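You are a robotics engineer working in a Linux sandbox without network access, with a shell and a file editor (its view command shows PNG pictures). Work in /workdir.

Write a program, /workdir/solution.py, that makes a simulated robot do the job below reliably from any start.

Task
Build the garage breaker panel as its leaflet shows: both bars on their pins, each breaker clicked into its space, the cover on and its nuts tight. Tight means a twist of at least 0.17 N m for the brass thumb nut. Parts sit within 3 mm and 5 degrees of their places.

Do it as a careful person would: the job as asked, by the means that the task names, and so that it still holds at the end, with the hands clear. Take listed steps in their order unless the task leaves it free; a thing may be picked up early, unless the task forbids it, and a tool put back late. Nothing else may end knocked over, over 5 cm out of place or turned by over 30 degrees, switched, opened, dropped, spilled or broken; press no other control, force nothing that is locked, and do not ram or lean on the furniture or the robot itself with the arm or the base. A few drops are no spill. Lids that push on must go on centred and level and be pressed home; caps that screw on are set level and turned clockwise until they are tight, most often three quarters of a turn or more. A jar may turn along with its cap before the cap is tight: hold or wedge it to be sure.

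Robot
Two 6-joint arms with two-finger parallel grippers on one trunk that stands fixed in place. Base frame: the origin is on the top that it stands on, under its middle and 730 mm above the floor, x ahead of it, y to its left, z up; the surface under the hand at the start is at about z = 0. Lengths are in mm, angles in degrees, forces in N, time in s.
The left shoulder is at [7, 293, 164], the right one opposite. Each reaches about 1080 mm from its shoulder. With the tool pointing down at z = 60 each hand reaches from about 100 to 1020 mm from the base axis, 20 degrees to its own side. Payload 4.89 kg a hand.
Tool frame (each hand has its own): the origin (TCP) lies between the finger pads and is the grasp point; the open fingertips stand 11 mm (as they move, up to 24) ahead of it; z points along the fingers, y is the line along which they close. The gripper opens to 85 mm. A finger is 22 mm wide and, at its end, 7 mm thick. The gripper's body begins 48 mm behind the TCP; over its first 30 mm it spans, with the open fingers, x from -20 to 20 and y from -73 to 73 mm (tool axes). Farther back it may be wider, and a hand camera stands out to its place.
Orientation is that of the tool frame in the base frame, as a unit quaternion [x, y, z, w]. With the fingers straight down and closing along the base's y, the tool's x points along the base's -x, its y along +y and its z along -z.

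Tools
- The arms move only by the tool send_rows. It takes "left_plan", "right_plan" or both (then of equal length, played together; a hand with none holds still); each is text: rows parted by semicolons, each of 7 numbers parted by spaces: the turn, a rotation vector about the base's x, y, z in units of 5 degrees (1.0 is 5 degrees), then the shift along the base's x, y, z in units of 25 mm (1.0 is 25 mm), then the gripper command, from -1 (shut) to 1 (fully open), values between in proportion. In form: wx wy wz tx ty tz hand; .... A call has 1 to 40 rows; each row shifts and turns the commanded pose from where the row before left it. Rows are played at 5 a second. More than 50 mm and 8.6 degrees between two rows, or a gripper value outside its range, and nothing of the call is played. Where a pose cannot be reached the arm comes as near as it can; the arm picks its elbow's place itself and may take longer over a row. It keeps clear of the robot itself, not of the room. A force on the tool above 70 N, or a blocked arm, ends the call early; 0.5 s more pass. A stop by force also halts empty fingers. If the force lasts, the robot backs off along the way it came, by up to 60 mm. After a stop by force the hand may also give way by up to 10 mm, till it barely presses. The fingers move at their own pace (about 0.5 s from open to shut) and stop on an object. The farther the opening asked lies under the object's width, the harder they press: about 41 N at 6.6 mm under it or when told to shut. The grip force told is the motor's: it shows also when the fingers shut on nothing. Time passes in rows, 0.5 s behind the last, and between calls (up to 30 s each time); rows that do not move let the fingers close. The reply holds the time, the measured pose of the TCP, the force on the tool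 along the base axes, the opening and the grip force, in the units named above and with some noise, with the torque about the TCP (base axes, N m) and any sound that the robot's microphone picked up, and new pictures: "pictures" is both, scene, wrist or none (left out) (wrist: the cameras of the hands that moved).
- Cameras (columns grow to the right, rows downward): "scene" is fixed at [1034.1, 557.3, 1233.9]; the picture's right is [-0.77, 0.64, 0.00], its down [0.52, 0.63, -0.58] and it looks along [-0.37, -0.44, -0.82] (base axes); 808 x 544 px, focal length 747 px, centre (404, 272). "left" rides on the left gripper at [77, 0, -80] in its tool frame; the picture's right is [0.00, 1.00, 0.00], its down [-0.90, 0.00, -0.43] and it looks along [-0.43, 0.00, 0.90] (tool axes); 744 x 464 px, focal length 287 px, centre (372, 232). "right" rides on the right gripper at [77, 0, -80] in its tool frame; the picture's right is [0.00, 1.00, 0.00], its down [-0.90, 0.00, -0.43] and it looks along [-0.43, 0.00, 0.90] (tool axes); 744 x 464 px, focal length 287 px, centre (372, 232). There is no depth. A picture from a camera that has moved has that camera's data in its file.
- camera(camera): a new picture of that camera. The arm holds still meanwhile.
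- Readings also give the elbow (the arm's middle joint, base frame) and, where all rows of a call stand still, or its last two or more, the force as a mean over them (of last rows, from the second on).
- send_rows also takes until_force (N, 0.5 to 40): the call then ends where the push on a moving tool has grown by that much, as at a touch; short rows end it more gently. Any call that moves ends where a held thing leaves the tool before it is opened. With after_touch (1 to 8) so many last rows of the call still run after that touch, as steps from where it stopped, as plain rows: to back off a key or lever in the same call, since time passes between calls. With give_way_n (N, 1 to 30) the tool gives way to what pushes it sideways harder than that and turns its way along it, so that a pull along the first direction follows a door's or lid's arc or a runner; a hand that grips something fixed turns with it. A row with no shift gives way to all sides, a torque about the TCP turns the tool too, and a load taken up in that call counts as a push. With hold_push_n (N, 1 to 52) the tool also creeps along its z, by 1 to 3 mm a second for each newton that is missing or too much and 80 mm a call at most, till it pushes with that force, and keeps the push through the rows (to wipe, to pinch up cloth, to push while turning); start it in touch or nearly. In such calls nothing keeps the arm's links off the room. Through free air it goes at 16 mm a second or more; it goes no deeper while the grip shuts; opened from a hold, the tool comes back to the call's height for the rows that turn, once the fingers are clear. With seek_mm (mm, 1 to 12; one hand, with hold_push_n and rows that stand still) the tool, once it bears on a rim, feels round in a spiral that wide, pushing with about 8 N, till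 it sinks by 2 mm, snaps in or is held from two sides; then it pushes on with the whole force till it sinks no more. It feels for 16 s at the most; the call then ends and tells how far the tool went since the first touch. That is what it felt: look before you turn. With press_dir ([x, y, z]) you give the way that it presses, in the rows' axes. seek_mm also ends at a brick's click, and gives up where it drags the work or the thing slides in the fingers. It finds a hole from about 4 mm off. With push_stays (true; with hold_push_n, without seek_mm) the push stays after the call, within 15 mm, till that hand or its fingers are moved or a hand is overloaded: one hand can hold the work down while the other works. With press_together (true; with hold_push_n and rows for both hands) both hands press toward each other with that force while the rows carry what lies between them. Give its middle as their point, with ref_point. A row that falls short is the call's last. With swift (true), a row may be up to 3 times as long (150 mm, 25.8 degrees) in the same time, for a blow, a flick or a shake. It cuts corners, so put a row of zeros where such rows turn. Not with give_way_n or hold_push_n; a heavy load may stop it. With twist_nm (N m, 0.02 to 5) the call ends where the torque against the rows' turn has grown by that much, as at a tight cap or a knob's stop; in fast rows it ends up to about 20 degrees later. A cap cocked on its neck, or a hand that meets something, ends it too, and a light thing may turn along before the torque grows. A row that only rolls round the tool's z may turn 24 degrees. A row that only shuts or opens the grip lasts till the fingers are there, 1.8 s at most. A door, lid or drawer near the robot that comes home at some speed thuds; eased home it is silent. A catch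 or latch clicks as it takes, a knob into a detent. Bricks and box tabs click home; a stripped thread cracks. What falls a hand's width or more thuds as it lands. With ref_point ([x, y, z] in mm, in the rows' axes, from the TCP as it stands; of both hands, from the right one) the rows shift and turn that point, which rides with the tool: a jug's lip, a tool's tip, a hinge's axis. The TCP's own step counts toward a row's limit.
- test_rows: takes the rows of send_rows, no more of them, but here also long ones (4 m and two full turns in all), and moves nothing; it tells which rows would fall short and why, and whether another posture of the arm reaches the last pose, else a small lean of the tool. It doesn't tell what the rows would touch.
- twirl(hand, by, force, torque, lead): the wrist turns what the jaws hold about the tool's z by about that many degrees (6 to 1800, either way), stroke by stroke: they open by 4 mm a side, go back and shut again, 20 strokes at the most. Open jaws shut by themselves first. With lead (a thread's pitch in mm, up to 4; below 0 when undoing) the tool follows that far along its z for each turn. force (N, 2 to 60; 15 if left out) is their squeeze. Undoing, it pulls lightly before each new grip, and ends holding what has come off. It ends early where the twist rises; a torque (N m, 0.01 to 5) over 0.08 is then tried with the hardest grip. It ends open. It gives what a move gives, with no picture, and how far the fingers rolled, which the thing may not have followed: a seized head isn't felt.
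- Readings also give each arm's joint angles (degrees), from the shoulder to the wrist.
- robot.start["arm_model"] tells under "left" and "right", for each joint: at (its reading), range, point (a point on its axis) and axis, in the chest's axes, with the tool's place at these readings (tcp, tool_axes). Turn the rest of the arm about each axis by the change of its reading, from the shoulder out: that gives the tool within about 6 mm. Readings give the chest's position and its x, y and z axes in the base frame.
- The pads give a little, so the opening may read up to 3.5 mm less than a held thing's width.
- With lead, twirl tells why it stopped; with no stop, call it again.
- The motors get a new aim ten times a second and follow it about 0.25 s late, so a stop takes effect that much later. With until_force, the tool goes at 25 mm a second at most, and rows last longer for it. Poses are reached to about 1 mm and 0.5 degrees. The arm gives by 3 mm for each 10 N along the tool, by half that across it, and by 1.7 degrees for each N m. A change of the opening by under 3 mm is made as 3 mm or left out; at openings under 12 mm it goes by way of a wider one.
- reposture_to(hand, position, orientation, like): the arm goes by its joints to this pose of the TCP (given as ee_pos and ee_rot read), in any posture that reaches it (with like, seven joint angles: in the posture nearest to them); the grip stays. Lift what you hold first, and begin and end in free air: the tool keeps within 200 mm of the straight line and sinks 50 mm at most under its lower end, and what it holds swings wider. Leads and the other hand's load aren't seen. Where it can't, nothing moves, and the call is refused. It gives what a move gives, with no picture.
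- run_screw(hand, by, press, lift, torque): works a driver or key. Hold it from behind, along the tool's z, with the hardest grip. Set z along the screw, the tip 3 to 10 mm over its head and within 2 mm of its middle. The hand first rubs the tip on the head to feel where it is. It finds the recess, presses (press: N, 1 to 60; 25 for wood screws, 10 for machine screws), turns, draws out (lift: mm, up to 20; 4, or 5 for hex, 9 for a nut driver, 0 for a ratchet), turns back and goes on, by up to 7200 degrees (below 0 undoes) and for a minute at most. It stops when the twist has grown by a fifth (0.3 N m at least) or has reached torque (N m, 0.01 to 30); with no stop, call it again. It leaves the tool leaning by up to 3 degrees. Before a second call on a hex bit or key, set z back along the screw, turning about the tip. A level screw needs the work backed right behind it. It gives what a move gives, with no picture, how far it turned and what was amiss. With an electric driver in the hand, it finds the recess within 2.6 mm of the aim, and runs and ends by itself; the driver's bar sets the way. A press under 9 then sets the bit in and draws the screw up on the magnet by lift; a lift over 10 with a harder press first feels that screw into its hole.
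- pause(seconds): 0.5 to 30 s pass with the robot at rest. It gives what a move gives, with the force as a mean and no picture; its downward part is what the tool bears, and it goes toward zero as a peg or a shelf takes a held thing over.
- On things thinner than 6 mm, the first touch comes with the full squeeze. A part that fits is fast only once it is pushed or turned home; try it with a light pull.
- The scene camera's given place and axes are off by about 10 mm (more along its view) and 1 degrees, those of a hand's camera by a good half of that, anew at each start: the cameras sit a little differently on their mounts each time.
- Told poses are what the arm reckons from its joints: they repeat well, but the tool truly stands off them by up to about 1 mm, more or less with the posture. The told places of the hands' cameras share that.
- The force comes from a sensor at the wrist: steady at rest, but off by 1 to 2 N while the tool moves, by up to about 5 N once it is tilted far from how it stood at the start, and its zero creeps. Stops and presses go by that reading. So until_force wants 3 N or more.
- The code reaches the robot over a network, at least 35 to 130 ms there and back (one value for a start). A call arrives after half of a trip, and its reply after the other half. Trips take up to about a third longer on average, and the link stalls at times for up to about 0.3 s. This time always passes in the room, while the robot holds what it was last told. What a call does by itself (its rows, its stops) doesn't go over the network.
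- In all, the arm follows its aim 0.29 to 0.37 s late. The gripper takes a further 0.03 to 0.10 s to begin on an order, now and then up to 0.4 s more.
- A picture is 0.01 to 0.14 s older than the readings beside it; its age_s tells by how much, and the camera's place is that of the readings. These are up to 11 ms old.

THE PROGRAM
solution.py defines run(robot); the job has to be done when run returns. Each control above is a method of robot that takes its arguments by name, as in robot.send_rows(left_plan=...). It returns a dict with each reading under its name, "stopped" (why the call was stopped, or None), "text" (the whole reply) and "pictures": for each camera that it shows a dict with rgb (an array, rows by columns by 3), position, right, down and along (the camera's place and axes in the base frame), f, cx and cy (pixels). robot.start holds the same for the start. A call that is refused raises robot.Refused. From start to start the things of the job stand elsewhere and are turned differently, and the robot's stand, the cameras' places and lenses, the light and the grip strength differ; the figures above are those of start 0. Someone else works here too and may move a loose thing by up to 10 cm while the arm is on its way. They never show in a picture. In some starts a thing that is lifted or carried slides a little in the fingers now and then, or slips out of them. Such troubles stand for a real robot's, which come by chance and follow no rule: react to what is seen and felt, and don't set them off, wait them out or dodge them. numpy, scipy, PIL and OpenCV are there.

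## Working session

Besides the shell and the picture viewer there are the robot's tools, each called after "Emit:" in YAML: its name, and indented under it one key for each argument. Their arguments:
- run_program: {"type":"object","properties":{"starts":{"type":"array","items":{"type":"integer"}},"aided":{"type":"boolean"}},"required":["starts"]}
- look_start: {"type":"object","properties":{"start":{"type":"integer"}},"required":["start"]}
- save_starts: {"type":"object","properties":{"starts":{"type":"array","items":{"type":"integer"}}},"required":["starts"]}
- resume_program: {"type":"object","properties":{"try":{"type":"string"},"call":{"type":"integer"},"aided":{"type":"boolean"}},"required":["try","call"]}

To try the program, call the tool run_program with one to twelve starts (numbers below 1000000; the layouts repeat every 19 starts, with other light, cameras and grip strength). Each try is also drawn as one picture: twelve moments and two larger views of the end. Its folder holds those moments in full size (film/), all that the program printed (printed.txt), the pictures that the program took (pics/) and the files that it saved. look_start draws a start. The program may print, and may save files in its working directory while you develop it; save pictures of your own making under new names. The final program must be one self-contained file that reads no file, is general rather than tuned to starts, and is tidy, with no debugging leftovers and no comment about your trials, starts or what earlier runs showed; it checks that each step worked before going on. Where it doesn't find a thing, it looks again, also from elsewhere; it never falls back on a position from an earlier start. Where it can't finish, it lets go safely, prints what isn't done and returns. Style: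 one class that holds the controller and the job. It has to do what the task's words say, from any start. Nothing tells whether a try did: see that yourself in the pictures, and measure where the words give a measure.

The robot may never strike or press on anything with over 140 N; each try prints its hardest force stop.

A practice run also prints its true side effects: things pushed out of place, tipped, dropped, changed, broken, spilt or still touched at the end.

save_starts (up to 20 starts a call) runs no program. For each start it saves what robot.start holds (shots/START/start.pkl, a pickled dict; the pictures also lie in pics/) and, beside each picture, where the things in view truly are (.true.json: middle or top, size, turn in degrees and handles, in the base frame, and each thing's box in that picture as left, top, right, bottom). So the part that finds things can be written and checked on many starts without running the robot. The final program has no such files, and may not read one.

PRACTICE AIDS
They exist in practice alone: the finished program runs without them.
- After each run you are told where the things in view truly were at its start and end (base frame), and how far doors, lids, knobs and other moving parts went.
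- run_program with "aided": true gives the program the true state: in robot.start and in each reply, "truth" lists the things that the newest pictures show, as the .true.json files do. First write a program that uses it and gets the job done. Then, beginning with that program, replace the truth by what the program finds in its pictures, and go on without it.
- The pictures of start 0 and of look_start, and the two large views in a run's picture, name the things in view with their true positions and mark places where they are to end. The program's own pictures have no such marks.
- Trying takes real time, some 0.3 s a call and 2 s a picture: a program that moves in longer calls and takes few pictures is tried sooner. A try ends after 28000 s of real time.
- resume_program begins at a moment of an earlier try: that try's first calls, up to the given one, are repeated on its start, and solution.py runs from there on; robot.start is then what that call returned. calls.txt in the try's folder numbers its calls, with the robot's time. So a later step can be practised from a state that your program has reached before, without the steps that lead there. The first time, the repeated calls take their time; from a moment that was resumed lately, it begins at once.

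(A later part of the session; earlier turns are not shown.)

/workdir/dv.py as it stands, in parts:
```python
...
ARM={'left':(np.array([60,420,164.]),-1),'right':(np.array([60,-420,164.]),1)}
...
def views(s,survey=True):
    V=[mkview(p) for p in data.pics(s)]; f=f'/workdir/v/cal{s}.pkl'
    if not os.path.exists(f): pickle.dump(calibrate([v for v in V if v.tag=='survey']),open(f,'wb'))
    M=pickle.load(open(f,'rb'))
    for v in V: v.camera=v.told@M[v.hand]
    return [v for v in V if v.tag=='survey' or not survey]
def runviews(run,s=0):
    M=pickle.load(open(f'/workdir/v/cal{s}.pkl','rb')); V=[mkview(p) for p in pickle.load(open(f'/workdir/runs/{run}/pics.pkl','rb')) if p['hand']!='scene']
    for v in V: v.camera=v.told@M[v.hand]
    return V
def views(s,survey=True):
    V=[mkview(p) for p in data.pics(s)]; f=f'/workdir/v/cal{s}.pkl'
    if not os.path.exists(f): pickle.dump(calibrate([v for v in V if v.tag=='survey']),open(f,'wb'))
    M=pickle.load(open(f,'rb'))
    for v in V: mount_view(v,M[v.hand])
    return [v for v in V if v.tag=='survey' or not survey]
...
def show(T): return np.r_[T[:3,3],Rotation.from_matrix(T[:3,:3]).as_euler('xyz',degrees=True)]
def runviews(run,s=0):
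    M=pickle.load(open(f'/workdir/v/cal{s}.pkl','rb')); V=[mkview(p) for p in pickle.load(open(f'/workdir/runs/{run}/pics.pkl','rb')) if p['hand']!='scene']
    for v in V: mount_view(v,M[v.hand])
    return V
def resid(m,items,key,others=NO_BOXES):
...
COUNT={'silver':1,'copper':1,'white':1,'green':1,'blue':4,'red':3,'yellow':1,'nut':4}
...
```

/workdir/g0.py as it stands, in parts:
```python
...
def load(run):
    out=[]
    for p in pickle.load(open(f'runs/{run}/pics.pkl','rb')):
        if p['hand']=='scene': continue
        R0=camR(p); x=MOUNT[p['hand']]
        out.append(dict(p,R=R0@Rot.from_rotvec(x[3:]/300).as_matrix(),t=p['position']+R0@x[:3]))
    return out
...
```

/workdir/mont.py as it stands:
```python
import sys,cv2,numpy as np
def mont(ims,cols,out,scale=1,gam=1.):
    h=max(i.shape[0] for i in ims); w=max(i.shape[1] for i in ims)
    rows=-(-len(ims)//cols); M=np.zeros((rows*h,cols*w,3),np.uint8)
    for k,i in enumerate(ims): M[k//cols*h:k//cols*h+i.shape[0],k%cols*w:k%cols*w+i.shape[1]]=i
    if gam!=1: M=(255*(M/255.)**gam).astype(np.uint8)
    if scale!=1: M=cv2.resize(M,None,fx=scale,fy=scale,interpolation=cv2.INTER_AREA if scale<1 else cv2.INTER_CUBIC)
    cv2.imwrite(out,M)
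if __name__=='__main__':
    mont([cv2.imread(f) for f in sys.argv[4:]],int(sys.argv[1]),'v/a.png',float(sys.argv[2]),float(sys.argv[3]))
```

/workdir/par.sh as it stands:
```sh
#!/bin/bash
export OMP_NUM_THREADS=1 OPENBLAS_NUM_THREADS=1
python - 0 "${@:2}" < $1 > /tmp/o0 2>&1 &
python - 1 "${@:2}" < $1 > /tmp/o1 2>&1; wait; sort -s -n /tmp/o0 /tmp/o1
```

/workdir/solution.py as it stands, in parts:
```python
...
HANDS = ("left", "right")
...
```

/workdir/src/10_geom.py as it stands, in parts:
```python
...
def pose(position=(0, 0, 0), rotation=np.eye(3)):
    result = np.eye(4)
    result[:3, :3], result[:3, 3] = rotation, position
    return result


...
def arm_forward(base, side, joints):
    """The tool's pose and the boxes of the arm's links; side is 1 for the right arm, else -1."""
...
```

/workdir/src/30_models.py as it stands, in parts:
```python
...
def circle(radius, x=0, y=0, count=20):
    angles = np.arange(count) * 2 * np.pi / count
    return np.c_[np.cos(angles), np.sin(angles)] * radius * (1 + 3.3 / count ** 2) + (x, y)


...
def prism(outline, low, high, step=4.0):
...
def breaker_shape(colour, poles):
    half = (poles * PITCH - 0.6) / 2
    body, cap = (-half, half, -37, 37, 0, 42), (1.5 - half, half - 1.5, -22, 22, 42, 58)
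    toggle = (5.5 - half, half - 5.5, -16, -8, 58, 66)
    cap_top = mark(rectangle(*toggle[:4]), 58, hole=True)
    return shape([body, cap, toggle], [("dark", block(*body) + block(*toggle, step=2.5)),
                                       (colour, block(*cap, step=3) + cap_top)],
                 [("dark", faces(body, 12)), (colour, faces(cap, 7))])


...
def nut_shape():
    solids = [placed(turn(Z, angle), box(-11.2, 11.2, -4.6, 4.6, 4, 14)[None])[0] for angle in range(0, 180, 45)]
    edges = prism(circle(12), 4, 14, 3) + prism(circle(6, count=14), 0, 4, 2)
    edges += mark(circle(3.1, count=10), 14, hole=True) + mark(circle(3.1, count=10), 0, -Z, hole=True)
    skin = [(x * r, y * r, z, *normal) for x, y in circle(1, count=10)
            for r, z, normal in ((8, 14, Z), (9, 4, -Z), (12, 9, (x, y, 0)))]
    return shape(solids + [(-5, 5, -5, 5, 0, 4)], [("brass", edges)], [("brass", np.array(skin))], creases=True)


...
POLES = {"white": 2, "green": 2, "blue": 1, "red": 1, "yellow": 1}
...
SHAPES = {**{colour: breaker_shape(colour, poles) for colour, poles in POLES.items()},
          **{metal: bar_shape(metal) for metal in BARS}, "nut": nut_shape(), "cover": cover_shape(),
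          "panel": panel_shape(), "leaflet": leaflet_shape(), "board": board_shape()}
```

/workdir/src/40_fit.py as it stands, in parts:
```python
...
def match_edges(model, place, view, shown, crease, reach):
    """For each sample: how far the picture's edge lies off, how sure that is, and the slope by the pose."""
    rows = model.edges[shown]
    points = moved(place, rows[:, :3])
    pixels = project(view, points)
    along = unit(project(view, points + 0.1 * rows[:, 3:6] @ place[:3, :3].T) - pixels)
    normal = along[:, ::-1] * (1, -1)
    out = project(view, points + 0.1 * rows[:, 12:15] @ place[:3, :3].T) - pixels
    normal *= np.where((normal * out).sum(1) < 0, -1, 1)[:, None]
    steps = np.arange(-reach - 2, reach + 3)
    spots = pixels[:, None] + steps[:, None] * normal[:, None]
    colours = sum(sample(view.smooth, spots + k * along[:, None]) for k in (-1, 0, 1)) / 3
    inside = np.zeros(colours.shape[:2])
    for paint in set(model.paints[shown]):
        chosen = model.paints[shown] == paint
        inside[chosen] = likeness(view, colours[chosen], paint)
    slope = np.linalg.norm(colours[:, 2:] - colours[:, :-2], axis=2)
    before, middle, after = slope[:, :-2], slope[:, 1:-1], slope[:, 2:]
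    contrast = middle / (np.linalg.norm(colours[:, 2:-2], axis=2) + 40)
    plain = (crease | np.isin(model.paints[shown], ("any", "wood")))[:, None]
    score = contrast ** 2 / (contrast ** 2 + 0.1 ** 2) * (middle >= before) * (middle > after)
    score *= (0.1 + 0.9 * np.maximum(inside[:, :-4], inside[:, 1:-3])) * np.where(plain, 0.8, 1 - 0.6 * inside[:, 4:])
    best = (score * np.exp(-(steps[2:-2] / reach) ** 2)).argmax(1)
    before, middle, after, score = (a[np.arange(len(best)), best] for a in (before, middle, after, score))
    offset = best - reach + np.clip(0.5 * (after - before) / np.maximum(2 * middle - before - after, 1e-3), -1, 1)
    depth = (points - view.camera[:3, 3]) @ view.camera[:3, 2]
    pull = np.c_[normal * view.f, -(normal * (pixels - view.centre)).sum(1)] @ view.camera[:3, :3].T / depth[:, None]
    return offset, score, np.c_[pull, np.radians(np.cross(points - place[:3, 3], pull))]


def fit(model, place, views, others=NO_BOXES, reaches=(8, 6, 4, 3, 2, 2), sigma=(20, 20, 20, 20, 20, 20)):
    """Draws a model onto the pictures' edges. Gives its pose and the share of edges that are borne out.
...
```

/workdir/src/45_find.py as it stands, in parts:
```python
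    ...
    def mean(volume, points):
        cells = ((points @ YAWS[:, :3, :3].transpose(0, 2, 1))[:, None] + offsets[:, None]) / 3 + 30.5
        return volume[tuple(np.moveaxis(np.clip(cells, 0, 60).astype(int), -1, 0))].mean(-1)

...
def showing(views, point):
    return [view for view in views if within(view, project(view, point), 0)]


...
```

```bash
cd /workdir && cat > /tmp/t.py <<'E'
from dv import *
W=pickle.load(open('v/fixed.pkl','rb'))
I={'single':[],'double':[],'nut':[],'bar':[]}
for s in (0,3,6,10,11,12,13,14,16,17):
    V=views(s,False); R=pickle.load(open(f'v/parts{s}.pkl','rb'))
    for kind,n in COUNT.items():
        for T,q in R[kind][:n]:
            if q<.45 or kind=='silver': continue
            S=[v for v in showing(V,T[:3,3]) if np.linalg.norm(v.camera[:3,3]-T[:3,3])<(300 if kind=='nut' else 460)]
            T=fit(SHAPES[kind],T,showing(V,T[:3,3]),reaches=(3,2,2))[0]
            if kind in('blue','white','nut'): I[{'blue':'single','white':'double','nut':'nut'}[kind]]+=[(v,T) for v in S]
            if kind in POLES and abs(T[2,0])>.995: print('%.1f'%(T[2,3]-(POLES[kind]*19.6-.6)/2),end=' ')
            if kind=='nut' and T[2,2]>.99: print('n%.1f'%T[2,3],end=' ')
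print()
def key(e,p):
    part='body' if e[2]<=42 and p=='dark' else 'tog' if p=='dark' else 'cap'
    ax=int(abs(e[3:6]).argmax()); c=np.round(e[:3]).astype(int).tolist(); c[ax]='*'
    if c[0]!='*': c[0]=abs(c[0]) if 0 else c[0]
    return part+str(c)
for k,m in (('single','blue'),('double','white')):
    print(k); resid(SHAPES[m],I[k],key)
print('nut'); resid(SHAPES['nut'],I['nut'],lambda e,p:str((round(np.hypot(e[0],e[1])),'side' if abs(e[5])>.5 else round(e[2]))))
E
python - < /tmp/t.py | cut -c1-400
```

```text
9.4 10.2 10.6 10.1 n11.2 n11.5 n11.1 11.0 10.3 11.2 11.9 n11.8 n11.9 n11.8 n11.8 10.7 10.3 11.1 10.1 9.7 9.9 10.6 n-0.8 n11.0 n11.0 n-5.1 9.7 10.7 10.5 10.9 n11.5 n11.2 n11.3 10.7 11.3 11.0 11.4 11.6 n11.9 n11.6 n11.7 10.7 10.7 11.1 10.8 11.3 n11.9 n-0.0 n-0.1 11.4 10.5 11.8 n11.3 n11.2 n11.1 n-0.7 10.9 10.4 11.1 10.6 n11.7 n11.9 n11.8 n-0.2 10.4 10.5 10.3 10.4 n11.3 n11.2 n10.8 10.5 9.3 11.1 10.5
single
body['*', -37, 0] 324 shift [0.   0.32 0.7 ] med -0.63 mad 0.31
body['*', -37, 42] 424 shift [ 0.    0.14 -0.54] med -0.43 mad 0.33
body['*', 37, 0] 435 shift [ 0.   -0.28  0.49] med -0.51 mad 0.39
body['*', 37, 42] 334 shift [ 0.   -0.57 -0.13] med -0.47 mad 0.29
body[-10, '*', 0] 1314 shift [0.38 0.   0.41] med -0.53 mad 0.37
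body[-10, '*', 42] 440 shift [ 0.18  0.   -0.42] med -0.51 mad 0.46
body[-10, -37, '*'] 804 shift [1.55 0.01 0.  ] med -0.4 mad 0.3
body[-10, 37, '*'] 574 shift [ 0.69 -0.29  0.  ] med -0.49 mad 0.37
body[10, '*', 0] 1761 shift [0.08 0.   0.36] med -0.27 mad 0.31
body[10, '*', 42] 1505 shift [-1.02  0.    0.08] med -0.27 mad 0.24
body[10, -37, '*'] 866 shift [-0.29  0.14  0.  ] med -0.19 mad 0.25
body[10, 37, '*'] 1076 shift [-0.5  -0.26  0.  ] med -0.38 mad 0.39
cap['*', -16, 58] 75 shift [0.   0.92 0.31] med 0.75 mad 0.4
cap['*', -22, 42] 202 shift [0.   0.04 0.45] med -0.3 mad 0.26
cap['*', -22, 58] 470 shift [ 0.    0.16 -0.61] med -0.54 mad 0.48
cap['*', -8, 58] 97 shift [0.   0.37 0.05] med -0.22 mad 0.31
cap['*', 22, 42] 221 shift [ 0.   -0.58  0.6 ] med -0.79 mad 0.45
cap['*', 22, 58] 353 shift [ 0.   -0.6  -0.52] med -0.72 mad 0.31
cap[-8, '*', 42] 75 shift [-1.19  0.    0.16] med 1.06 mad 0.15
cap[-8, '*', 58] 866 shift [-2.1  -0.   -0.79] med -0.15 mad 0.62
cap[-8, -22, '*'] 344 shift [-1.82  0.55  0.  ] med -0.05 mad 0.37
cap[-8, 22, '*'] 272 shift [-1.66 -0.78  0.  ] med -0.27 mad 0.25
cap[4, '*', 58] 166 shift [ 0.77  0.   -0.02] med -0.26 mad 0.45
cap[8, '*', 42] 1300 shift [0.74 0.   0.11] med 0.14 mad 0.22
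cap[8, '*', 58] 1359 shift [0.42 0.   0.15] med 0.3 mad 0.24
cap[8, -22, '*'] 409 shift [ 0.62 -0.04  0.  ] med 0.23 mad 0.31
cap[8, 22, '*'] 516 shift [ 0.28 -0.29  0.  ] med -0.17 mad 0.23
tog['*', -16, 58] 104 shift [0.   0.96 0.32] med -0.81 mad 0.43
tog['*', -16, 66] 254 shift [ 0.    1.35 -0.51] med -1.28 mad 0.23
tog['*', -8, 58] 115 shift [0.   0.43 0.11] med 0.16 mad 0.27
tog['*', -8, 66] 167 shift [ 0.    0.46 -0.52] med -0.05 mad 0.29
tog[-4, '*', 66] 219 shift [-1.7   0.   -0.41] med 0.08 mad 0.27
tog[-4, -16, '*'] 154 shift [-1.16  1.08  0.  ] med -0.52 mad 0.39
tog[-4, -8, '*'] 143 shift [-1.45  0.57  0.  ] med 0.99 mad 0.35
tog[4, '*', 58] 177 shift [ 0.56  0.   -0.05] med 0.2 mad 0.34
tog[4, '*', 66] 242 shift [ 0.13  0.   -0.29] med -0.18 mad 0.31
tog[4, -16, '*'] 141 shift [-0.15  1.24  0.  ] med -1.16 mad 0.28
tog[4, -8, '*'] 158 shift [0.04 0.52 0.  ] med 0.52 mad 0.34
double
body['*', -37, 0] 121 shift [0.   0.35 0.22] med -0.37 mad 0.23
body['*', -37, 42] 241 shift [ 0.    0.24 -0.52] med -0.41 mad 0.22
body['*', 37, 0] 131 shift [ 0.   -0.06  0.12] med -0.08 mad 0.38
body['*', 37, 42] 236 shift [ 0.   -0.36 -0.52] med -0.51 mad 0.26
body[-19, '*', 0] 235 shift [ 1.08 -0.   -0.25] med -0.43 mad 0.24
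body[-19, '*', 42] 90 shift [ 0.22  0.   -1.25] med -0.9 mad 0.42
body[-19, -37, '*'] 153 shift [0.86 0.12 0.  ] med -0.39 mad 0.35
body[-19, 37, '*'] 94 shift [ 1.17 -0.32  0.  ] med -0.8 mad 0.26
body[19, '*', 0] 445 shift [-0.02  0.    0.31] med -0.27 mad 0.18
body[19, '*', 42] 477 shift [-0.82  0.   -0.12] med -0.32 mad 0.2
body[19, -37, '*'] 297 shift [-1.23  0.04  0.  ] med -0.32 mad 0.25
body[19, 37, '*'] 315 shift [-1.42 -0.01  0.  ] med -0.22 mad 0.27
cap['*', -16, 58] 64 shift [ 0.    1.05 -0.27] med 0.49 mad 0.3
cap['*', -22, 42] 105 shift [ 0.   -0.67  0.51] med -0.06 mad 0.36
cap['*', -22, 58] 242 shift [ 0.   -0.51 -0.95] med 0.06 mad 0.28
cap['*', -8, 58] 112 shift [0.   0.28 0.3 ] med -0.15 mad 0.18
cap['*', 22, 42] 92 shift [ 0.   -0.19  0.17] med -0.19 mad 0.29
cap['*', 22, 58] 293 shift [ 0.   -0.35 -0.35] med -0.4 mad 0.23
cap[-18, '*', 42] 105 shift [-1.49  0.   -0.08] med 1.47 mad 0.16
cap[-18, '*', 58] 178 shift [-1.88  0.   -0.8 ] med 0.01 mad 0.22
cap[-18, -22, '*'] 71 shift [-1.81  0.03  0.  ] med 0.77 mad 0.39
cap[-18, 22, '*'] 51 shift [-1.04 -0.51  0.  ] med -0.12 mad 0.28
cap[14, '*', 58] 36 shift [0.5  0.   0.22] med -0.0 mad 0.27
cap[18, '*', 42] 270 shift [ 0.55  0.   -0.07] med 0.22 mad 0.17
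cap[18, '*', 58] 532 shift [0.59 0.   0.2 ] med 0.44 mad 0.21
cap[18, -22, '*'] 145 shift [-0.08 -0.19  0.  ] med 0.17 mad 0.21
cap[18, 22, '*'] 155 shift [-0.29 -0.11  0.  ] med -0.14 mad 0.25
tog['*', -16, 58] 107 shift [ 0.    1.24 -0.35] med -0.57 mad 0.28
tog['*', -16, 66] 182 shift [ 0.    0.7  -1.06] med -0.98 mad 0.24
tog['*', -8, 58] 177 shift [0.   0.28 0.31] med 0.15 mad 0.18
tog['*', -8, 66] 254 shift [ 0.    0.52 -0.93] med -0.15 mad 0.33
tog[-14, '*', 58] 24 shift [-1.68  0.    0.46] med 1.59 mad 0.14
tog[-14, '*', 66] 31 shift [-1.84  0.   -1.12] med -0.5 mad 0.21
tog[-14, -16, '*'] 35 shift [-1.17  1.21  0.  ] med -0.53 mad 0.34
tog[-14, -8, '*'] 37 shift [-0.69  0.21  0.  ] med 0.3 mad 0.3
tog[14, '*', 58] 49 shift [-0.01 -0.    0.08] med -0.03 mad 0.35
tog[14, '*', 66] 86 shift [ 0.07  0.   -0.24] med -0.19 mad 0.17
tog[14, -16, '*'] 60 shift [-1.15  0.85  0.  ] med -1.04 mad 0.21
tog[14, -8, '*'] 61 shift [-0.69  0.35  0.  ] med 0.1 mad 0.34
nut
(12, 'side') 348 shift [ 0.04 -0.03  0.  ] med 0.65 mad 0.71
(12, 14) 1039 shift [0.1  0.02 0.54] med 0.66 mad 0.62
(12, 4) 525 shift [ 0.06 -0.11 -0.63] med 0.26 mad 0.46
(3, 14) 610 shift [ 0.02 -0.12  0.34] med 0.03 mad 0.32
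```

```bash
cd /workdir && python - <<'E'
s=open('src/30_models.py').read()
s=s.replace("(1.5 - half, half - 1.5, -22, 22, 42, 58)","(0.5 - half, half - 0.5, -22, 22, 42, 58)")
s=s.replace("toggle = (5.5 - half, half - 5.5, -16, -8, 58, 66)","toggle = (4.7 - half, half - 4.7, -15, -7.5, 58, 66)")
s=s.replace("prism(circle(12), 4, 14, 3)","prism(circle(12.5), 4, 14, 3)")
open('src/30_models.py','w').write(s)
s=open('src/20_view.py').read()
open('/tmp/20.py','w').write(s)
E
cat > /tmp/t.py <<'E'
import dv,sys
from dv import *
G=[1.,1.8][int(sys.argv[1])]
src=open('src/40_fit.py').read()
src=src.replace("    before, middle, after, score = (a[np.arange(len(best)), best] for a in (before, middle, after, score))","""    lin=255*(colours/255)**%f; slope=np.linalg.norm(lin[:,2:]-lin[:,:-2],axis=2); before, middle, after = slope[:, :-2], slope[:, 1:-1], slope[:, 2:]
    before, middle, after, score = (a[np.arange(len(best)), best] for a in (before, middle, after, score))"""%G)
exec(src,dv.__dict__); fit=dv.fit
I={'single':[],'double':[],'nut':[],'bar':[]}; H=[];N=[]
for s in (0,3,6,10,11,12,13,14,16,17):
    V=views(s,False); R=pickle.load(open(f'v/parts{s}.pkl','rb'))
    for kind,n in COUNT.items():
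        for T,q in R[kind][:n]:
            if q<.45 or kind=='silver': continue
            S=[v for v in showing(V,T[:3,3]) if np.linalg.norm(v.camera[:3,3]-T[:3,3])<(300 if kind=='nut' else 460)]
            T=fit(SHAPES[kind],T,showing(V,T[:3,3]),reaches=(3,2,2))[0]
            if kind in('blue','white','nut'): I[{'blue':'single','white':'double','nut':'nut'}[kind]]+=[(v,T) for v in S]
            if kind in POLES and abs(T[2,0])>.995: H.append(T[2,3]-(POLES[kind]*19.6-.6)/2)
            if kind=='nut' and T[2,2]>.99 and T[2,3]>8: N.append(T[2,3])
print(G,np.mean(H),np.std(H),np.mean(N),np.std(N))
def key(e,p):
    part='body' if e[2]<=42 and p=='dark' else 'tog' if p=='dark' else 'cap'
    ax=int(abs(e[3:6]).argmax()); c=np.round(e[:3]).astype(int).tolist(); c[ax]='*'
    return str(G)+part+str(c)
resid(SHAPES['blue'],I['single'],key)
resid(SHAPES['nut'],I['nut'],lambda e,p:str((G,round(np.hypot(e[0],e[1])),'side' if abs(e[5])>.5 else round(e[2]))))
E
./par.sh /tmp/t.py >/dev/null; paste <(cut -c1-75 /tmp/o0) <(cut -c1-75 /tmp/o1) | sed 's/shift//g; s/  */ /g'
```

```text
1.0 10.884180424540048 0.5430604775490637 11.469497893673832 0.353060850303	1.8 11.132058180896214 0.40951493798281835 11.475317093538791 0.34979619736
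1.0body['*', -37, 0] 312 [0. 0.32 0.82] med -0.7 mad 0.3	1.8body['*', -37, 0] 312 [0. 0.12 0.53] med -0.37 mad 0.2
1.0body['*', -37, 42] 433 [ 0. 0.24 -0.37] med -0.39 mad 0.32	1.8body['*', -37, 42] 429 [ 0. 0.1 -0.2] med -0.18 mad 0.27
1.0body['*', 37, 0] 443 [ 0. -0.29 0.52] med -0.56 mad 0.38	1.8body['*', 37, 0] 424 [ 0. -0.13 0.24] med -0.28 mad 0.34
1.0body['*', 37, 42] 336 [ 0. -0.44 -0.26] med -0.45 mad 0.31	1.8body['*', 37, 42] 337 [ 0. -0.23 -0.15] med -0.22 mad 0.22
1.0body[-10, '*', 0] 1394 [ 0.41 -0. 0.57] med -0.66 mad 0.38	1.8body[-10, '*', 0] 1394 [0.17 0. 0.3 ] med -0.32 mad 0.33
1.0body[-10, '*', 42] 435 [ 0.72 -0. -0.21] med -0.52 mad 0.4	1.8body[-10, '*', 42] 451 [ 0.67 -0. -0.01] med -0.24 mad 0.37
1.0body[-10, -37, '*'] 815 [1.65 0.04 0. ] med -0.44 mad 0.31	1.8body[-10, -37, '*'] 808 [ 1.23 -0.09 0. ] med -0.21 mad 0.26
1.0body[-10, 37, '*'] 584 [ 0.72 -0.25 0. ] med -0.43 mad 0.36	1.8body[-10, 37, '*'] 561 [ 0.56 -0.09 0. ] med -0.24 mad 0.3
1.0body[10, '*', 0] 1676 [0.08 0. 0.37] med -0.27 mad 0.29	1.8body[10, '*', 0] 1670 [-0.01 0. 0.19] med -0.16 mad 0.25
1.0body[10, '*', 42] 1516 [-0.5 0. 0. ] med -0.19 mad 0.21	1.8body[10, '*', 42] 1515 [-0.36 0. 0.16] med -0.0 mad 0.19
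1.0body[10, -37, '*'] 857 [-0.23 0.16 0. ] med -0.2 mad 0.25	1.8body[10, -37, '*'] 852 [-0.3 -0.01 0. ] med -0.07 mad 0.21
1.0body[10, 37, '*'] 1068 [-0.22 -0.27 0. ] med -0.3 mad 0.33	1.8body[10, 37, '*'] 1086 [-0.27 -0.08 0. ] med -0.16 mad 0.26
1.0cap['*', -15, 58] 78 [0. 0.04 0.35] med 0.14 mad 0.4	1.8cap['*', -15, 58] 78 [ 0. -0.04 -0. ] med -0.07 mad 0.58
1.0cap['*', -22, 42] 237 [0. 0.19 0.49] med -0.45 mad 0.25	1.8cap['*', -22, 42] 237 [0. 0.6 0.67] med -0.85 mad 0.38
1.0cap['*', -22, 58] 557 [ 0. 0.25 -0.64] med -0.59 mad 0.46	1.8cap['*', -22, 58] 561 [ 0. 0.15 -0.83] med -0.72 mad 0.54
1.0cap['*', -8, 58] 98 [0. 0.1 0.12] med -0.04 mad 0.26	1.8cap['*', -8, 58] 97 [ 0. 0.2 -0.16] med -0.23 mad 0.34
1.0cap['*', 22, 42] 258 [ 0. -0.41 0.55] med -0.66 mad 0.38	1.8cap['*', 22, 42] 254 [ 0. -0.87 0.7 ] med -1.05 mad 0.46
1.0cap['*', 22, 58] 413 [ 0. -0.43 -0.54] med -0.61 mad 0.35	1.8cap['*', 22, 58] 407 [ 0. -0.61 -0.6 ] med -0.86 mad 0.47
1.0cap[-9, '*', 42] 75 [-0.11 0. 0.17] med 0.06 mad 0.09	1.8cap[-9, '*', 42] 75 [0.17 0. 0.38] med -0.28 mad 0.13
1.0cap[-9, '*', 58] 846 [-0.53 0. -0.7 ] med -0.47 mad 0.61	1.8cap[-9, '*', 58] 820 [-0.25 0. -0.61] med -0.59 mad 0.59
1.0cap[-9, -22, '*'] 340 [0. 0.54 0. ] med -0.59 mad 0.37	1.8cap[-9, -22, '*'] 333 [-0.09 0.78 0. ] med -0.86 mad 0.51
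1.0cap[-9, 22, '*'] 264 [-0.01 -0.59 0. ] med -0.59 mad 0.32	1.8cap[-9, 22, '*'] 265 [-0.2 -0.86 0. ] med -0.84 mad 0.41
1.0cap[5, '*', 58] 164 [ 0.04 0. -0.12] med -0.16 mad 0.47	1.8cap[5, '*', 58] 162 [ 0.1 0. -0.75] med -0.74 mad 0.58
1.0cap[9, '*', 42] 1298 [ 0.03 0. -0.01] med 0.03 mad 0.18	1.8cap[9, '*', 42] 1300 [ 0.04 -0. 0.12] med -0.09 mad 0.17
1.0cap[9, '*', 58] 1357 [-0.1 0. 0.18] med 0.11 mad 0.2	1.8cap[9, '*', 58] 1387 [-0.04 0. -0.11] med -0.11 mad 0.17
1.0cap[9, -22, '*'] 404 [-0.16 0.02 0. ] med -0.07 mad 0.25	1.8cap[9, -22, '*'] 404 [0.07 0.25 0. ] med -0.23 mad 0.28
1.0cap[9, 22, '*'] 518 [-0.11 -0.24 0. ] med -0.25 mad 0.24	1.8cap[9, 22, '*'] 519 [ 0.33 -0.62 0. ] med -0.46 mad 0.29
1.0tog['*', -15, 58] 135 [0. 0.17 0.29] med -0.23 mad 0.46	1.8tog['*', -15, 58] 140 [ 0. 0.17 -0.12] med 0.01 mad 0.55
1.0tog['*', -15, 66] 347 [ 0. 0.3 -0.37] med -0.39 mad 0.25	1.8tog['*', -15, 66] 333 [ 0. 0.17 -0.16] med -0.21 mad 0.21
1.0tog['*', -8, 58] 154 [0. 0.13 0.12] med -0.02 mad 0.27	1.8tog['*', -8, 58] 150 [ 0. 0.13 -0.24] med 0.22 mad 0.32
1.0tog['*', -8, 66] 216 [ 0. 0.07 -0.41] med -0.18 mad 0.27	1.8tog['*', -8, 66] 210 [ 0. 0.14 -0.21] med -0.02 mad 0.24
1.0tog[-5, '*', 66] 208 [-0.33 0. -0.27] med -0.16 mad 0.27	1.8tog[-5, '*', 66] 205 [-0.12 0. -0.03] med -0.01 mad 0.22
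1.0tog[-5, -15, '*'] 138 [0.08 0.15 0. ] med -0.11 mad 0.23	1.8tog[-5, -15, '*'] 137 [ 0.17 -0. 0. ] med -0.01 mad 0.25
1.0tog[-5, -8, '*'] 138 [0.38 0.23 0. ] med 0.03 mad 0.26	1.8tog[-5, -8, '*'] 135 [0.4 0.3 0. ] med 0.09 mad 0.26
1.0tog[5, '*', 58] 183 [ 0.04 0. -0.11] med 0.11 mad 0.33	1.8tog[5, '*', 58] 174 [-0.17 0. -0.75] med 0.68 mad 0.44
1.0tog[5, '*', 66] 263 [ 0.08 0. -0.17] med -0.1 mad 0.27	1.8tog[5, '*', 66] 262 [0.16 0. 0.04] med 0.11 mad 0.23
1.0tog[5, -15, '*'] 136 [-0.38 0.12 0. ] med -0.25 mad 0.24	1.8tog[5, -15, '*'] 147 [-0.07 -0.1 0. ] med 0.06 mad 0.23
1.0tog[5, -8, '*'] 158 [-0.34 0.19 0. ] med 0.05 mad 0.28	1.8tog[5, -8, '*'] 156 [0.07 0.29 0. ] med 0.31 mad 0.3
(1.0, 12, 14) 1047 [ 0.05 -0.03 0.08] med 0.13 mad 0.25	(1.8, 12, 14) 1044 [ 0.06 -0.04 0.17] med 0.15 mad 0.28
(1.0, 12, 4) 525 [-0.02 -0.02 0.21] med -0.12 mad 0.26	(1.8, 12, 4) 531 [0.02 0. 0.12] med -0.06 mad 0.31
(1.0, 13, 'side') 356 [ 0.02 -0.02 0. ] med 0.09 mad 0.25	(1.8, 13, 'side') 351 [ 0.05 -0.03 0. ] med 0.14 mad 0.33
(1.0, 3, 14) 607 [ 0.02 -0.03 0.18] med -0.01 mad 0.22	(1.8, 3, 14) 607 [ 0.03 -0.05 0.16] med -0.19 mad 0.25
```

```bash
cd /workdir
cat runs/00[2-8]*/printed.txt | grep -o "\[['\"].*" | tr -d '[]' | sed "s/', '/\n/g; s/\", '/\n/g; s/', \"/\n/g" | tr -d "'" | sed 's/[0-9.-]\+/N/g' | sort | uniq -c | sort -rn | cut -c1-260 | head -40; grep -h -A3 -i "short\|near" runs/00[2-8]*/printed.txt | cut -c1-420 | head -20; cat > /tmp/t.py <<'E'
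import pickle,numpy as np
for s in range(19):
    st=pickle.load(open(f'shots/{s}/start.pkl','rb'))
    if s==0: print(st.keys()); print(str(st['arm_model']['left'])[:700])
    m=st['arm_model']; print(s,st['chest position'],[m[h]['joints'][0]['point'] if 'joints' in m[h] else None for h in ('left','right')],st['left_ee_pos'],st['right_ee_pos'],st['left_ee_rot'],st['right_ee_rot'])
E
python - < /tmp/t.py
```

```text
     14 "stopped in row N (right hand): the force on the tool changed by as much as was asked; the commanded pose now lies on the rows line, as far along as the tool got"
      5 strokes: N
      5 fingers rolled: N
      4 "stopped in row N (left hand): the force on the tool changed by as much as was asked; the commanded pose now lies on the rows line, as far along as the tool got"
      2 heard: snap
      1 truth
      1 text
      1 taken
      1 stopped: the twist at the wrist rose to the torque asked for
      1 stopped: the jaws are shut, and hold nothing
      1 stopped in row N (left hand): the held thing left the tool; the commanded pose is now the measured one
      1 stopped
      1 start
      1 solutionNpy
      1 printedNtxt
      1 pictures)
      1 pics N (main, Aug  N N, N:N:N) GCC N N
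      1 Refused
      1 Nlink
dict_keys(['stopped', 'text', 'clock', 'left_ee_pos', 'left_ee_rot', 'left_contact_force', 'left_torque', 'left_grip_width', 'left_gripper_force', 'left_joint angles', 'left_elbow', 'right_ee_pos', 'right_ee_rot', 'right_contact_force', 'right_torque', 'right_grip_width', 'right_gripper_force', 'right_joint angles', 'right_elbow', 'chest position', 'chest axes', 'pictures', 'arm_model'])
{'at': [22.56, 13.84, 0.01, 74.2, 88.11, 90.01, 22.59], 'range': [[-170.0, 170.0], [-95.0, 112.0], [0.0, 0.0], [2.0, 164.0], [-66.0, 273.0], [-170.0, 170.0], [-175.0, 175.0]], 'point': [[60.0, 420.0, 0.0], [7.1, 292.6, 0.0], [7.1, 292.6, 0.0], [151.2, 374.5, 412.7], [513.0, 224.3, 426.1], [464.3, 107.0, 426.1], [556.8, 68.6, 326.3]], 'axis': [[0.0, 0.0, -1.0], [0.3836, 0.9235, 0.0], [0.0, 0.0, 0.0], [0.3836, 0.9235, 0.0], [-0.3836, -0.9235, 0.0], [0.9235, -0.3836, 0.0013], [-0.0013, 0.0003, 1.0]], 'slides': [False, False, False, False, False, False, False], 'tcp': [556.9, 68.6, 184.2], 'tool_axes': [[-1.0, -0.0006, -0.0013], [-0.0006, 1.0, -0.0003], [0.0013, -0.0003, -1.0]]}
0 [0.1, 0.0, 163.9] [None, None] [556.8, 68.3, 348.3] [596.9, -491.2, 349.9] [0.0, 1.0, 0.0, 0.001] [0.0, 1.0, 0.0, 0.0]
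1 [-0.2, -0.1, 164.0] [None, None] [557.2, 64.1, 281.7] [615.0, -460.2, 272.7] [0.001, 1.0, 0.0, 0.0] [0.0, 1.0, 0.0, 0.0]
2 [0.0, -0.0, 164.0] [None, None] [542.1, 144.4, 365.2] [639.5, -363.6, 301.5] [0.0, 1.0, 0.0, 0.0] [-0.001, 1.0, -0.001, 0.0]
3 [-0.1, -0.1, 164.0] [None, None] [551.5, 101.6, 276.9] [555.2, -423.6, 305.7] [0.0, 1.0, 0.0, 0.0] [-0.001, 1.0, 0.0, 0.0]
4 [-0.1, -0.1, 164.0] [None, None] [602.4, -1.3, 287.6] [392.6, -400.6, 302.0] [0.0, 1.0, 0.0, 0.0] [0.0, 1.0, 0.0, 0.0]
5 [0.0, -0.1, 164.0] [None, None] [550.1, 110.0, 329.6] [488.4, -276.0, 334.3] [0.0, 1.0, 0.0, 0.0] [0.0, 1.0, 0.001, 0.001]
6 [-0.2, -0.1, 164.1] [None, None] [491.1, 600.3, 326.2] [474.9, 1.0, 341.0] [0.0, 1.0, 0.0, 0.0] [0.0, 1.0, 0.0, 0.0]
7 [-0.0, -0.1, 164.0] [None, None] [557.5, 65.6, 313.4] [639.1, -384.4, 259.1] [0.0, 1.0, 0.0, 0.0] [0.0, 1.0, -0.001, 0.0]
8 [0.1, 0.1, 164.0] [None, None] [557.8, 62.9, 355.8] [527.6, -502.2, 352.7] [0.0, 1.0, 0.0, 0.0] [0.001, 1.0, 0.0, 0.001]
9 [-0.1, 0.0, 163.9] [None, None] [543.6, 139.7, 287.2] [477.2, -405.1, 302.1] [0.0, 1.0, 0.0, 0.0] [0.0, 1.0, -0.001, 0.001]
10 [0.0, -0.1, 163.8] [None, None] [559.5, 44.6, 273.4] [482.8, -284.9, 319.5] [0.0, 1.0, 0.0, 0.0] [0.0, 1.0, 0.001, 0.0]
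11 [0.1, -0.0, 163.9] [None, None] [552.8, 96.3, 322.1] [568.5, -509.6, 359.3] [0.0, 1.0, -0.001, 0.0] [0.0, 1.0, 0.0, 0.0]
12 [0.0, -0.1, 164.1] [None, None] [652.2, 69.2, 271.1] [522.3, -511.2, 335.1] [0.0, 1.0, 0.0, 0.0] [0.0, 1.0, 0.0, 0.0]
13 [0.1, -0.1, 164.1] [None, None] [474.3, 17.9, 271.0] [482.7, -435.7, 344.1] [-0.001, 1.0, -0.001, 0.0] [0.0, 1.0, 0.0, 0.0]
14 [0.0, 0.2, 164.0] [None, None] [552.7, 97.5, 260.3] [416.4, -375.8, 344.1] [0.0, 1.0, 0.0, 0.0] [0.0, 1.0, 0.0, 0.0]
15 [0.2, -0.0, 164.0] [None, None] [537.5, 160.0, 299.0] [636.1, -453.7, 287.3] [0.0, 1.0, 0.0, 0.0] [0.001, 1.0, 0.001, 0.001]
16 [-0.0, 0.0, 163.9] [None, None] [555.4, 84.3, 348.5] [653.6, -281.8, 271.5] [0.001, 1.0, 0.0, 0.001] [0.001, 1.0, 0.0, -0.001]
17 [0.0, 0.1, 164.1] [None, None] [631.6, 52.9, 269.2] [653.5, -282.1, 271.6] [0.0, 1.0, -0.001, 0.0] [0.0, 1.0, 0.0, 0.0]
18 [-0.2, 0.2, 164.1] [None, None] [551.6, 101.4, 332.7] [586.9, -451.5, 320.0] [0.001, 1.0, 0.0, -0.001] [0.001, 1.0, 0.0, 0.0]
```

```bash
cd /workdir && cat > /tmp/t.py <<'E'
from dv import *
V=runviews('008_start0')
for k,v in enumerate(V): print(k,v.hand,v.tag,show(v.tools[v.hand]),v.widths)
st=pickle.load(open('shots/5/start.pkl','rb'))
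for h in HANDS: print(arm_forward(*ARM[h],np.delete(st[h+'_joint angles'],2))[0][:3,3],st[h+'_ee_pos'])
mont([v.rgb[:,:,::-1] for v in V[-6:]],2,'v/a.png',.9)
E
python - < /tmp/t.py; grep -i "twist\|strokes\|snap" runs/008_start0/printed.txt | cut -c1-330
```

```text
0 right  [ 703.3  -194.6   155.8  -180.     -0.16   89.19] {'left': 30.0, 'right': 58.4}
1 right over [474.9  -16.2  156.1  179.84   0.   -90.  ] {'left': 30.0, 'right': 44.0}
2 right  [474.9  -17.   156.8  179.92   0.08 -89.92] {'left': 30.0, 'right': 54.0}
3 left tab [534.6  269.7  129.9  179.77  -0.   179.77] {'left': 24.0, 'right': 54.0}
4 left tab [535.   269.9   51.2  179.89   0.11 179.89] {'left': 4.0, 'right': 54.0}
5 left  [534.3  269.3   61.8  179.66  -0.12 179.77] {'left': 4.0, 'right': 54.0}
6 left  [534.6  269.7   91.5  179.77  -0.12 179.77] {'left': 4.0, 'right': 54.0}
7 left  [534.6  269.7  151.7  179.66  -0.12 179.77] {'left': 4.0, 'right': 54.0}
8 left  [429.2   10.2  151.3  179.92   0.08  89.68] {'left': 4.0, 'right': 54.0}
9 left  [429.1   10.   120.   179.92   0.08  89.68] {'left': 4.0, 'right': 54.0}
10 left  [429.9   10.2   97.   179.59  -0.08  89.84] {'left': 4.0, 'right': 54.0}
11 left  [429.5   10.7  156.5  179.6   -0.08  89.68] {'left': 24.0, 'right': 54.0}
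12 left  [ 644.5   123.7   160.1  -179.77   -0.11  179.77] {'left': 36.0, 'right': 54.0}
13 left nut [ 643.9   124.1   168.9  -179.77   -0.12 -179.66] {'left': 24.0, 'right': 54.0}
14 left nut [ 543.    143.2   113.8  -179.77   -0.12 -179.66] {'left': 24.0, 'right': 54.0}
15 left  [ 542.9   143.     99.1  -179.77   -0.12 -179.66] {'left': 24.0, 'right': 54.0}
16 left  [ 543.6   143.5    96.4  -179.08    0.57 -179.65] {'left': 36.0, 'right': 54.0}
17 left  [ 543.5   144.1    94.9  -178.97    1.14 -179.76] {'left': 34.8, 'right': 54.0}
18 left  [ 542.9   143.9    93.   -178.62    1.37 -179.41] {'left': 35.2, 'right': 54.0}
19 left  [ 542.7   143.8    93.   -179.49    1.72  159.61] {'left': 35.2, 'right': 54.0}
20 left  [ 589.6    13.3   160.1  -179.92    0.08  -89.92] {'left': 35.2, 'right': 54.0}
21 left nut [ 592.3    13.2   176.4  -179.68   -0.32  -89.84] {'left': 0.0, 'right': 54.0}
22 left nut [407.2  143.2  114.3  179.89  -0.11 179.89] {'left': 0.0, 'right': 54.0}
23 left  [407.3  143.1  105.8  179.89  -0.11 179.89] {'left': 0.0, 'right': 54.0}
24 left  [407.3  143.1  105.8  179.89  -0.11 179.89] {'left': 0.0, 'right': 54.0}
[550.36 110.47 329.85] [550.1, 110.0, 329.6]
[ 488.12 -275.83  333.76] [488.4, -276.0, 334.3]
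push r [475.2 -17.4  86.8] err [-0.1 -1.6 10.3] [-0.41  0.24  0.  ] F [-6.8, -10.8, 23.9] [-0.38, 0.32, 0.06] w 44.0 40.9 184.2 ['heard: snap']
twirl l [543.6 143.5  96.4] err [0. 0. 0.] [0. 0. 0.] F [-0.9, 0.2, -0.3] [-0.04, -0.13, -0.01] w 36.0 0.0 283.9 ['fingers rolled: 720.0', 'strokes: 6']
strokes: 6
twirl l [543.5 144.1  94.9] err [0. 0. 0.] [0. 0. 0.] F [-0.5, -0.3, -0.3] [0.04, -0.06, -0.01] w 34.8 0.0 336.7 ['fingers rolled: 720.0', 'strokes: 6']
strokes: 6
twirl l [542.9 143.9  93. ] err [0. 0. 0.] [0. 0. 0.] F [-0.1, 0.3, 0.2] [-0.04, 0.0, -0.01] w 35.2 0.0 389.4 ['fingers rolled: 720.0', 'strokes: 6']
strokes: 6
twirl l [542.7 143.8  93. ] err [0. 0. 0.] [0. 0. 0.] F [-0.6, 0.6, 0.0] [-0.09, -0.05, -0.01] w 35.2 0.0 401.9 ['fingers rolled: 8.0', 'strokes: 2', 'stopped: the twist at the wrist rose to the torque asked for']
strokes: 2
stopped: the twist at the wrist rose to the torque asked for
twirl l [407.3 143.1 105.8] err [0. 0. 0.] [0. 0. 0.] F [-0.6, 0.7, 0.4] [-0.1, -0.05, 0.0] w 0.0 33.1 423.1 ['fingers rolled: 0.0', 'strokes: 0', 'stopped: the jaws are shut, and hold nothing']
strokes: 0
```

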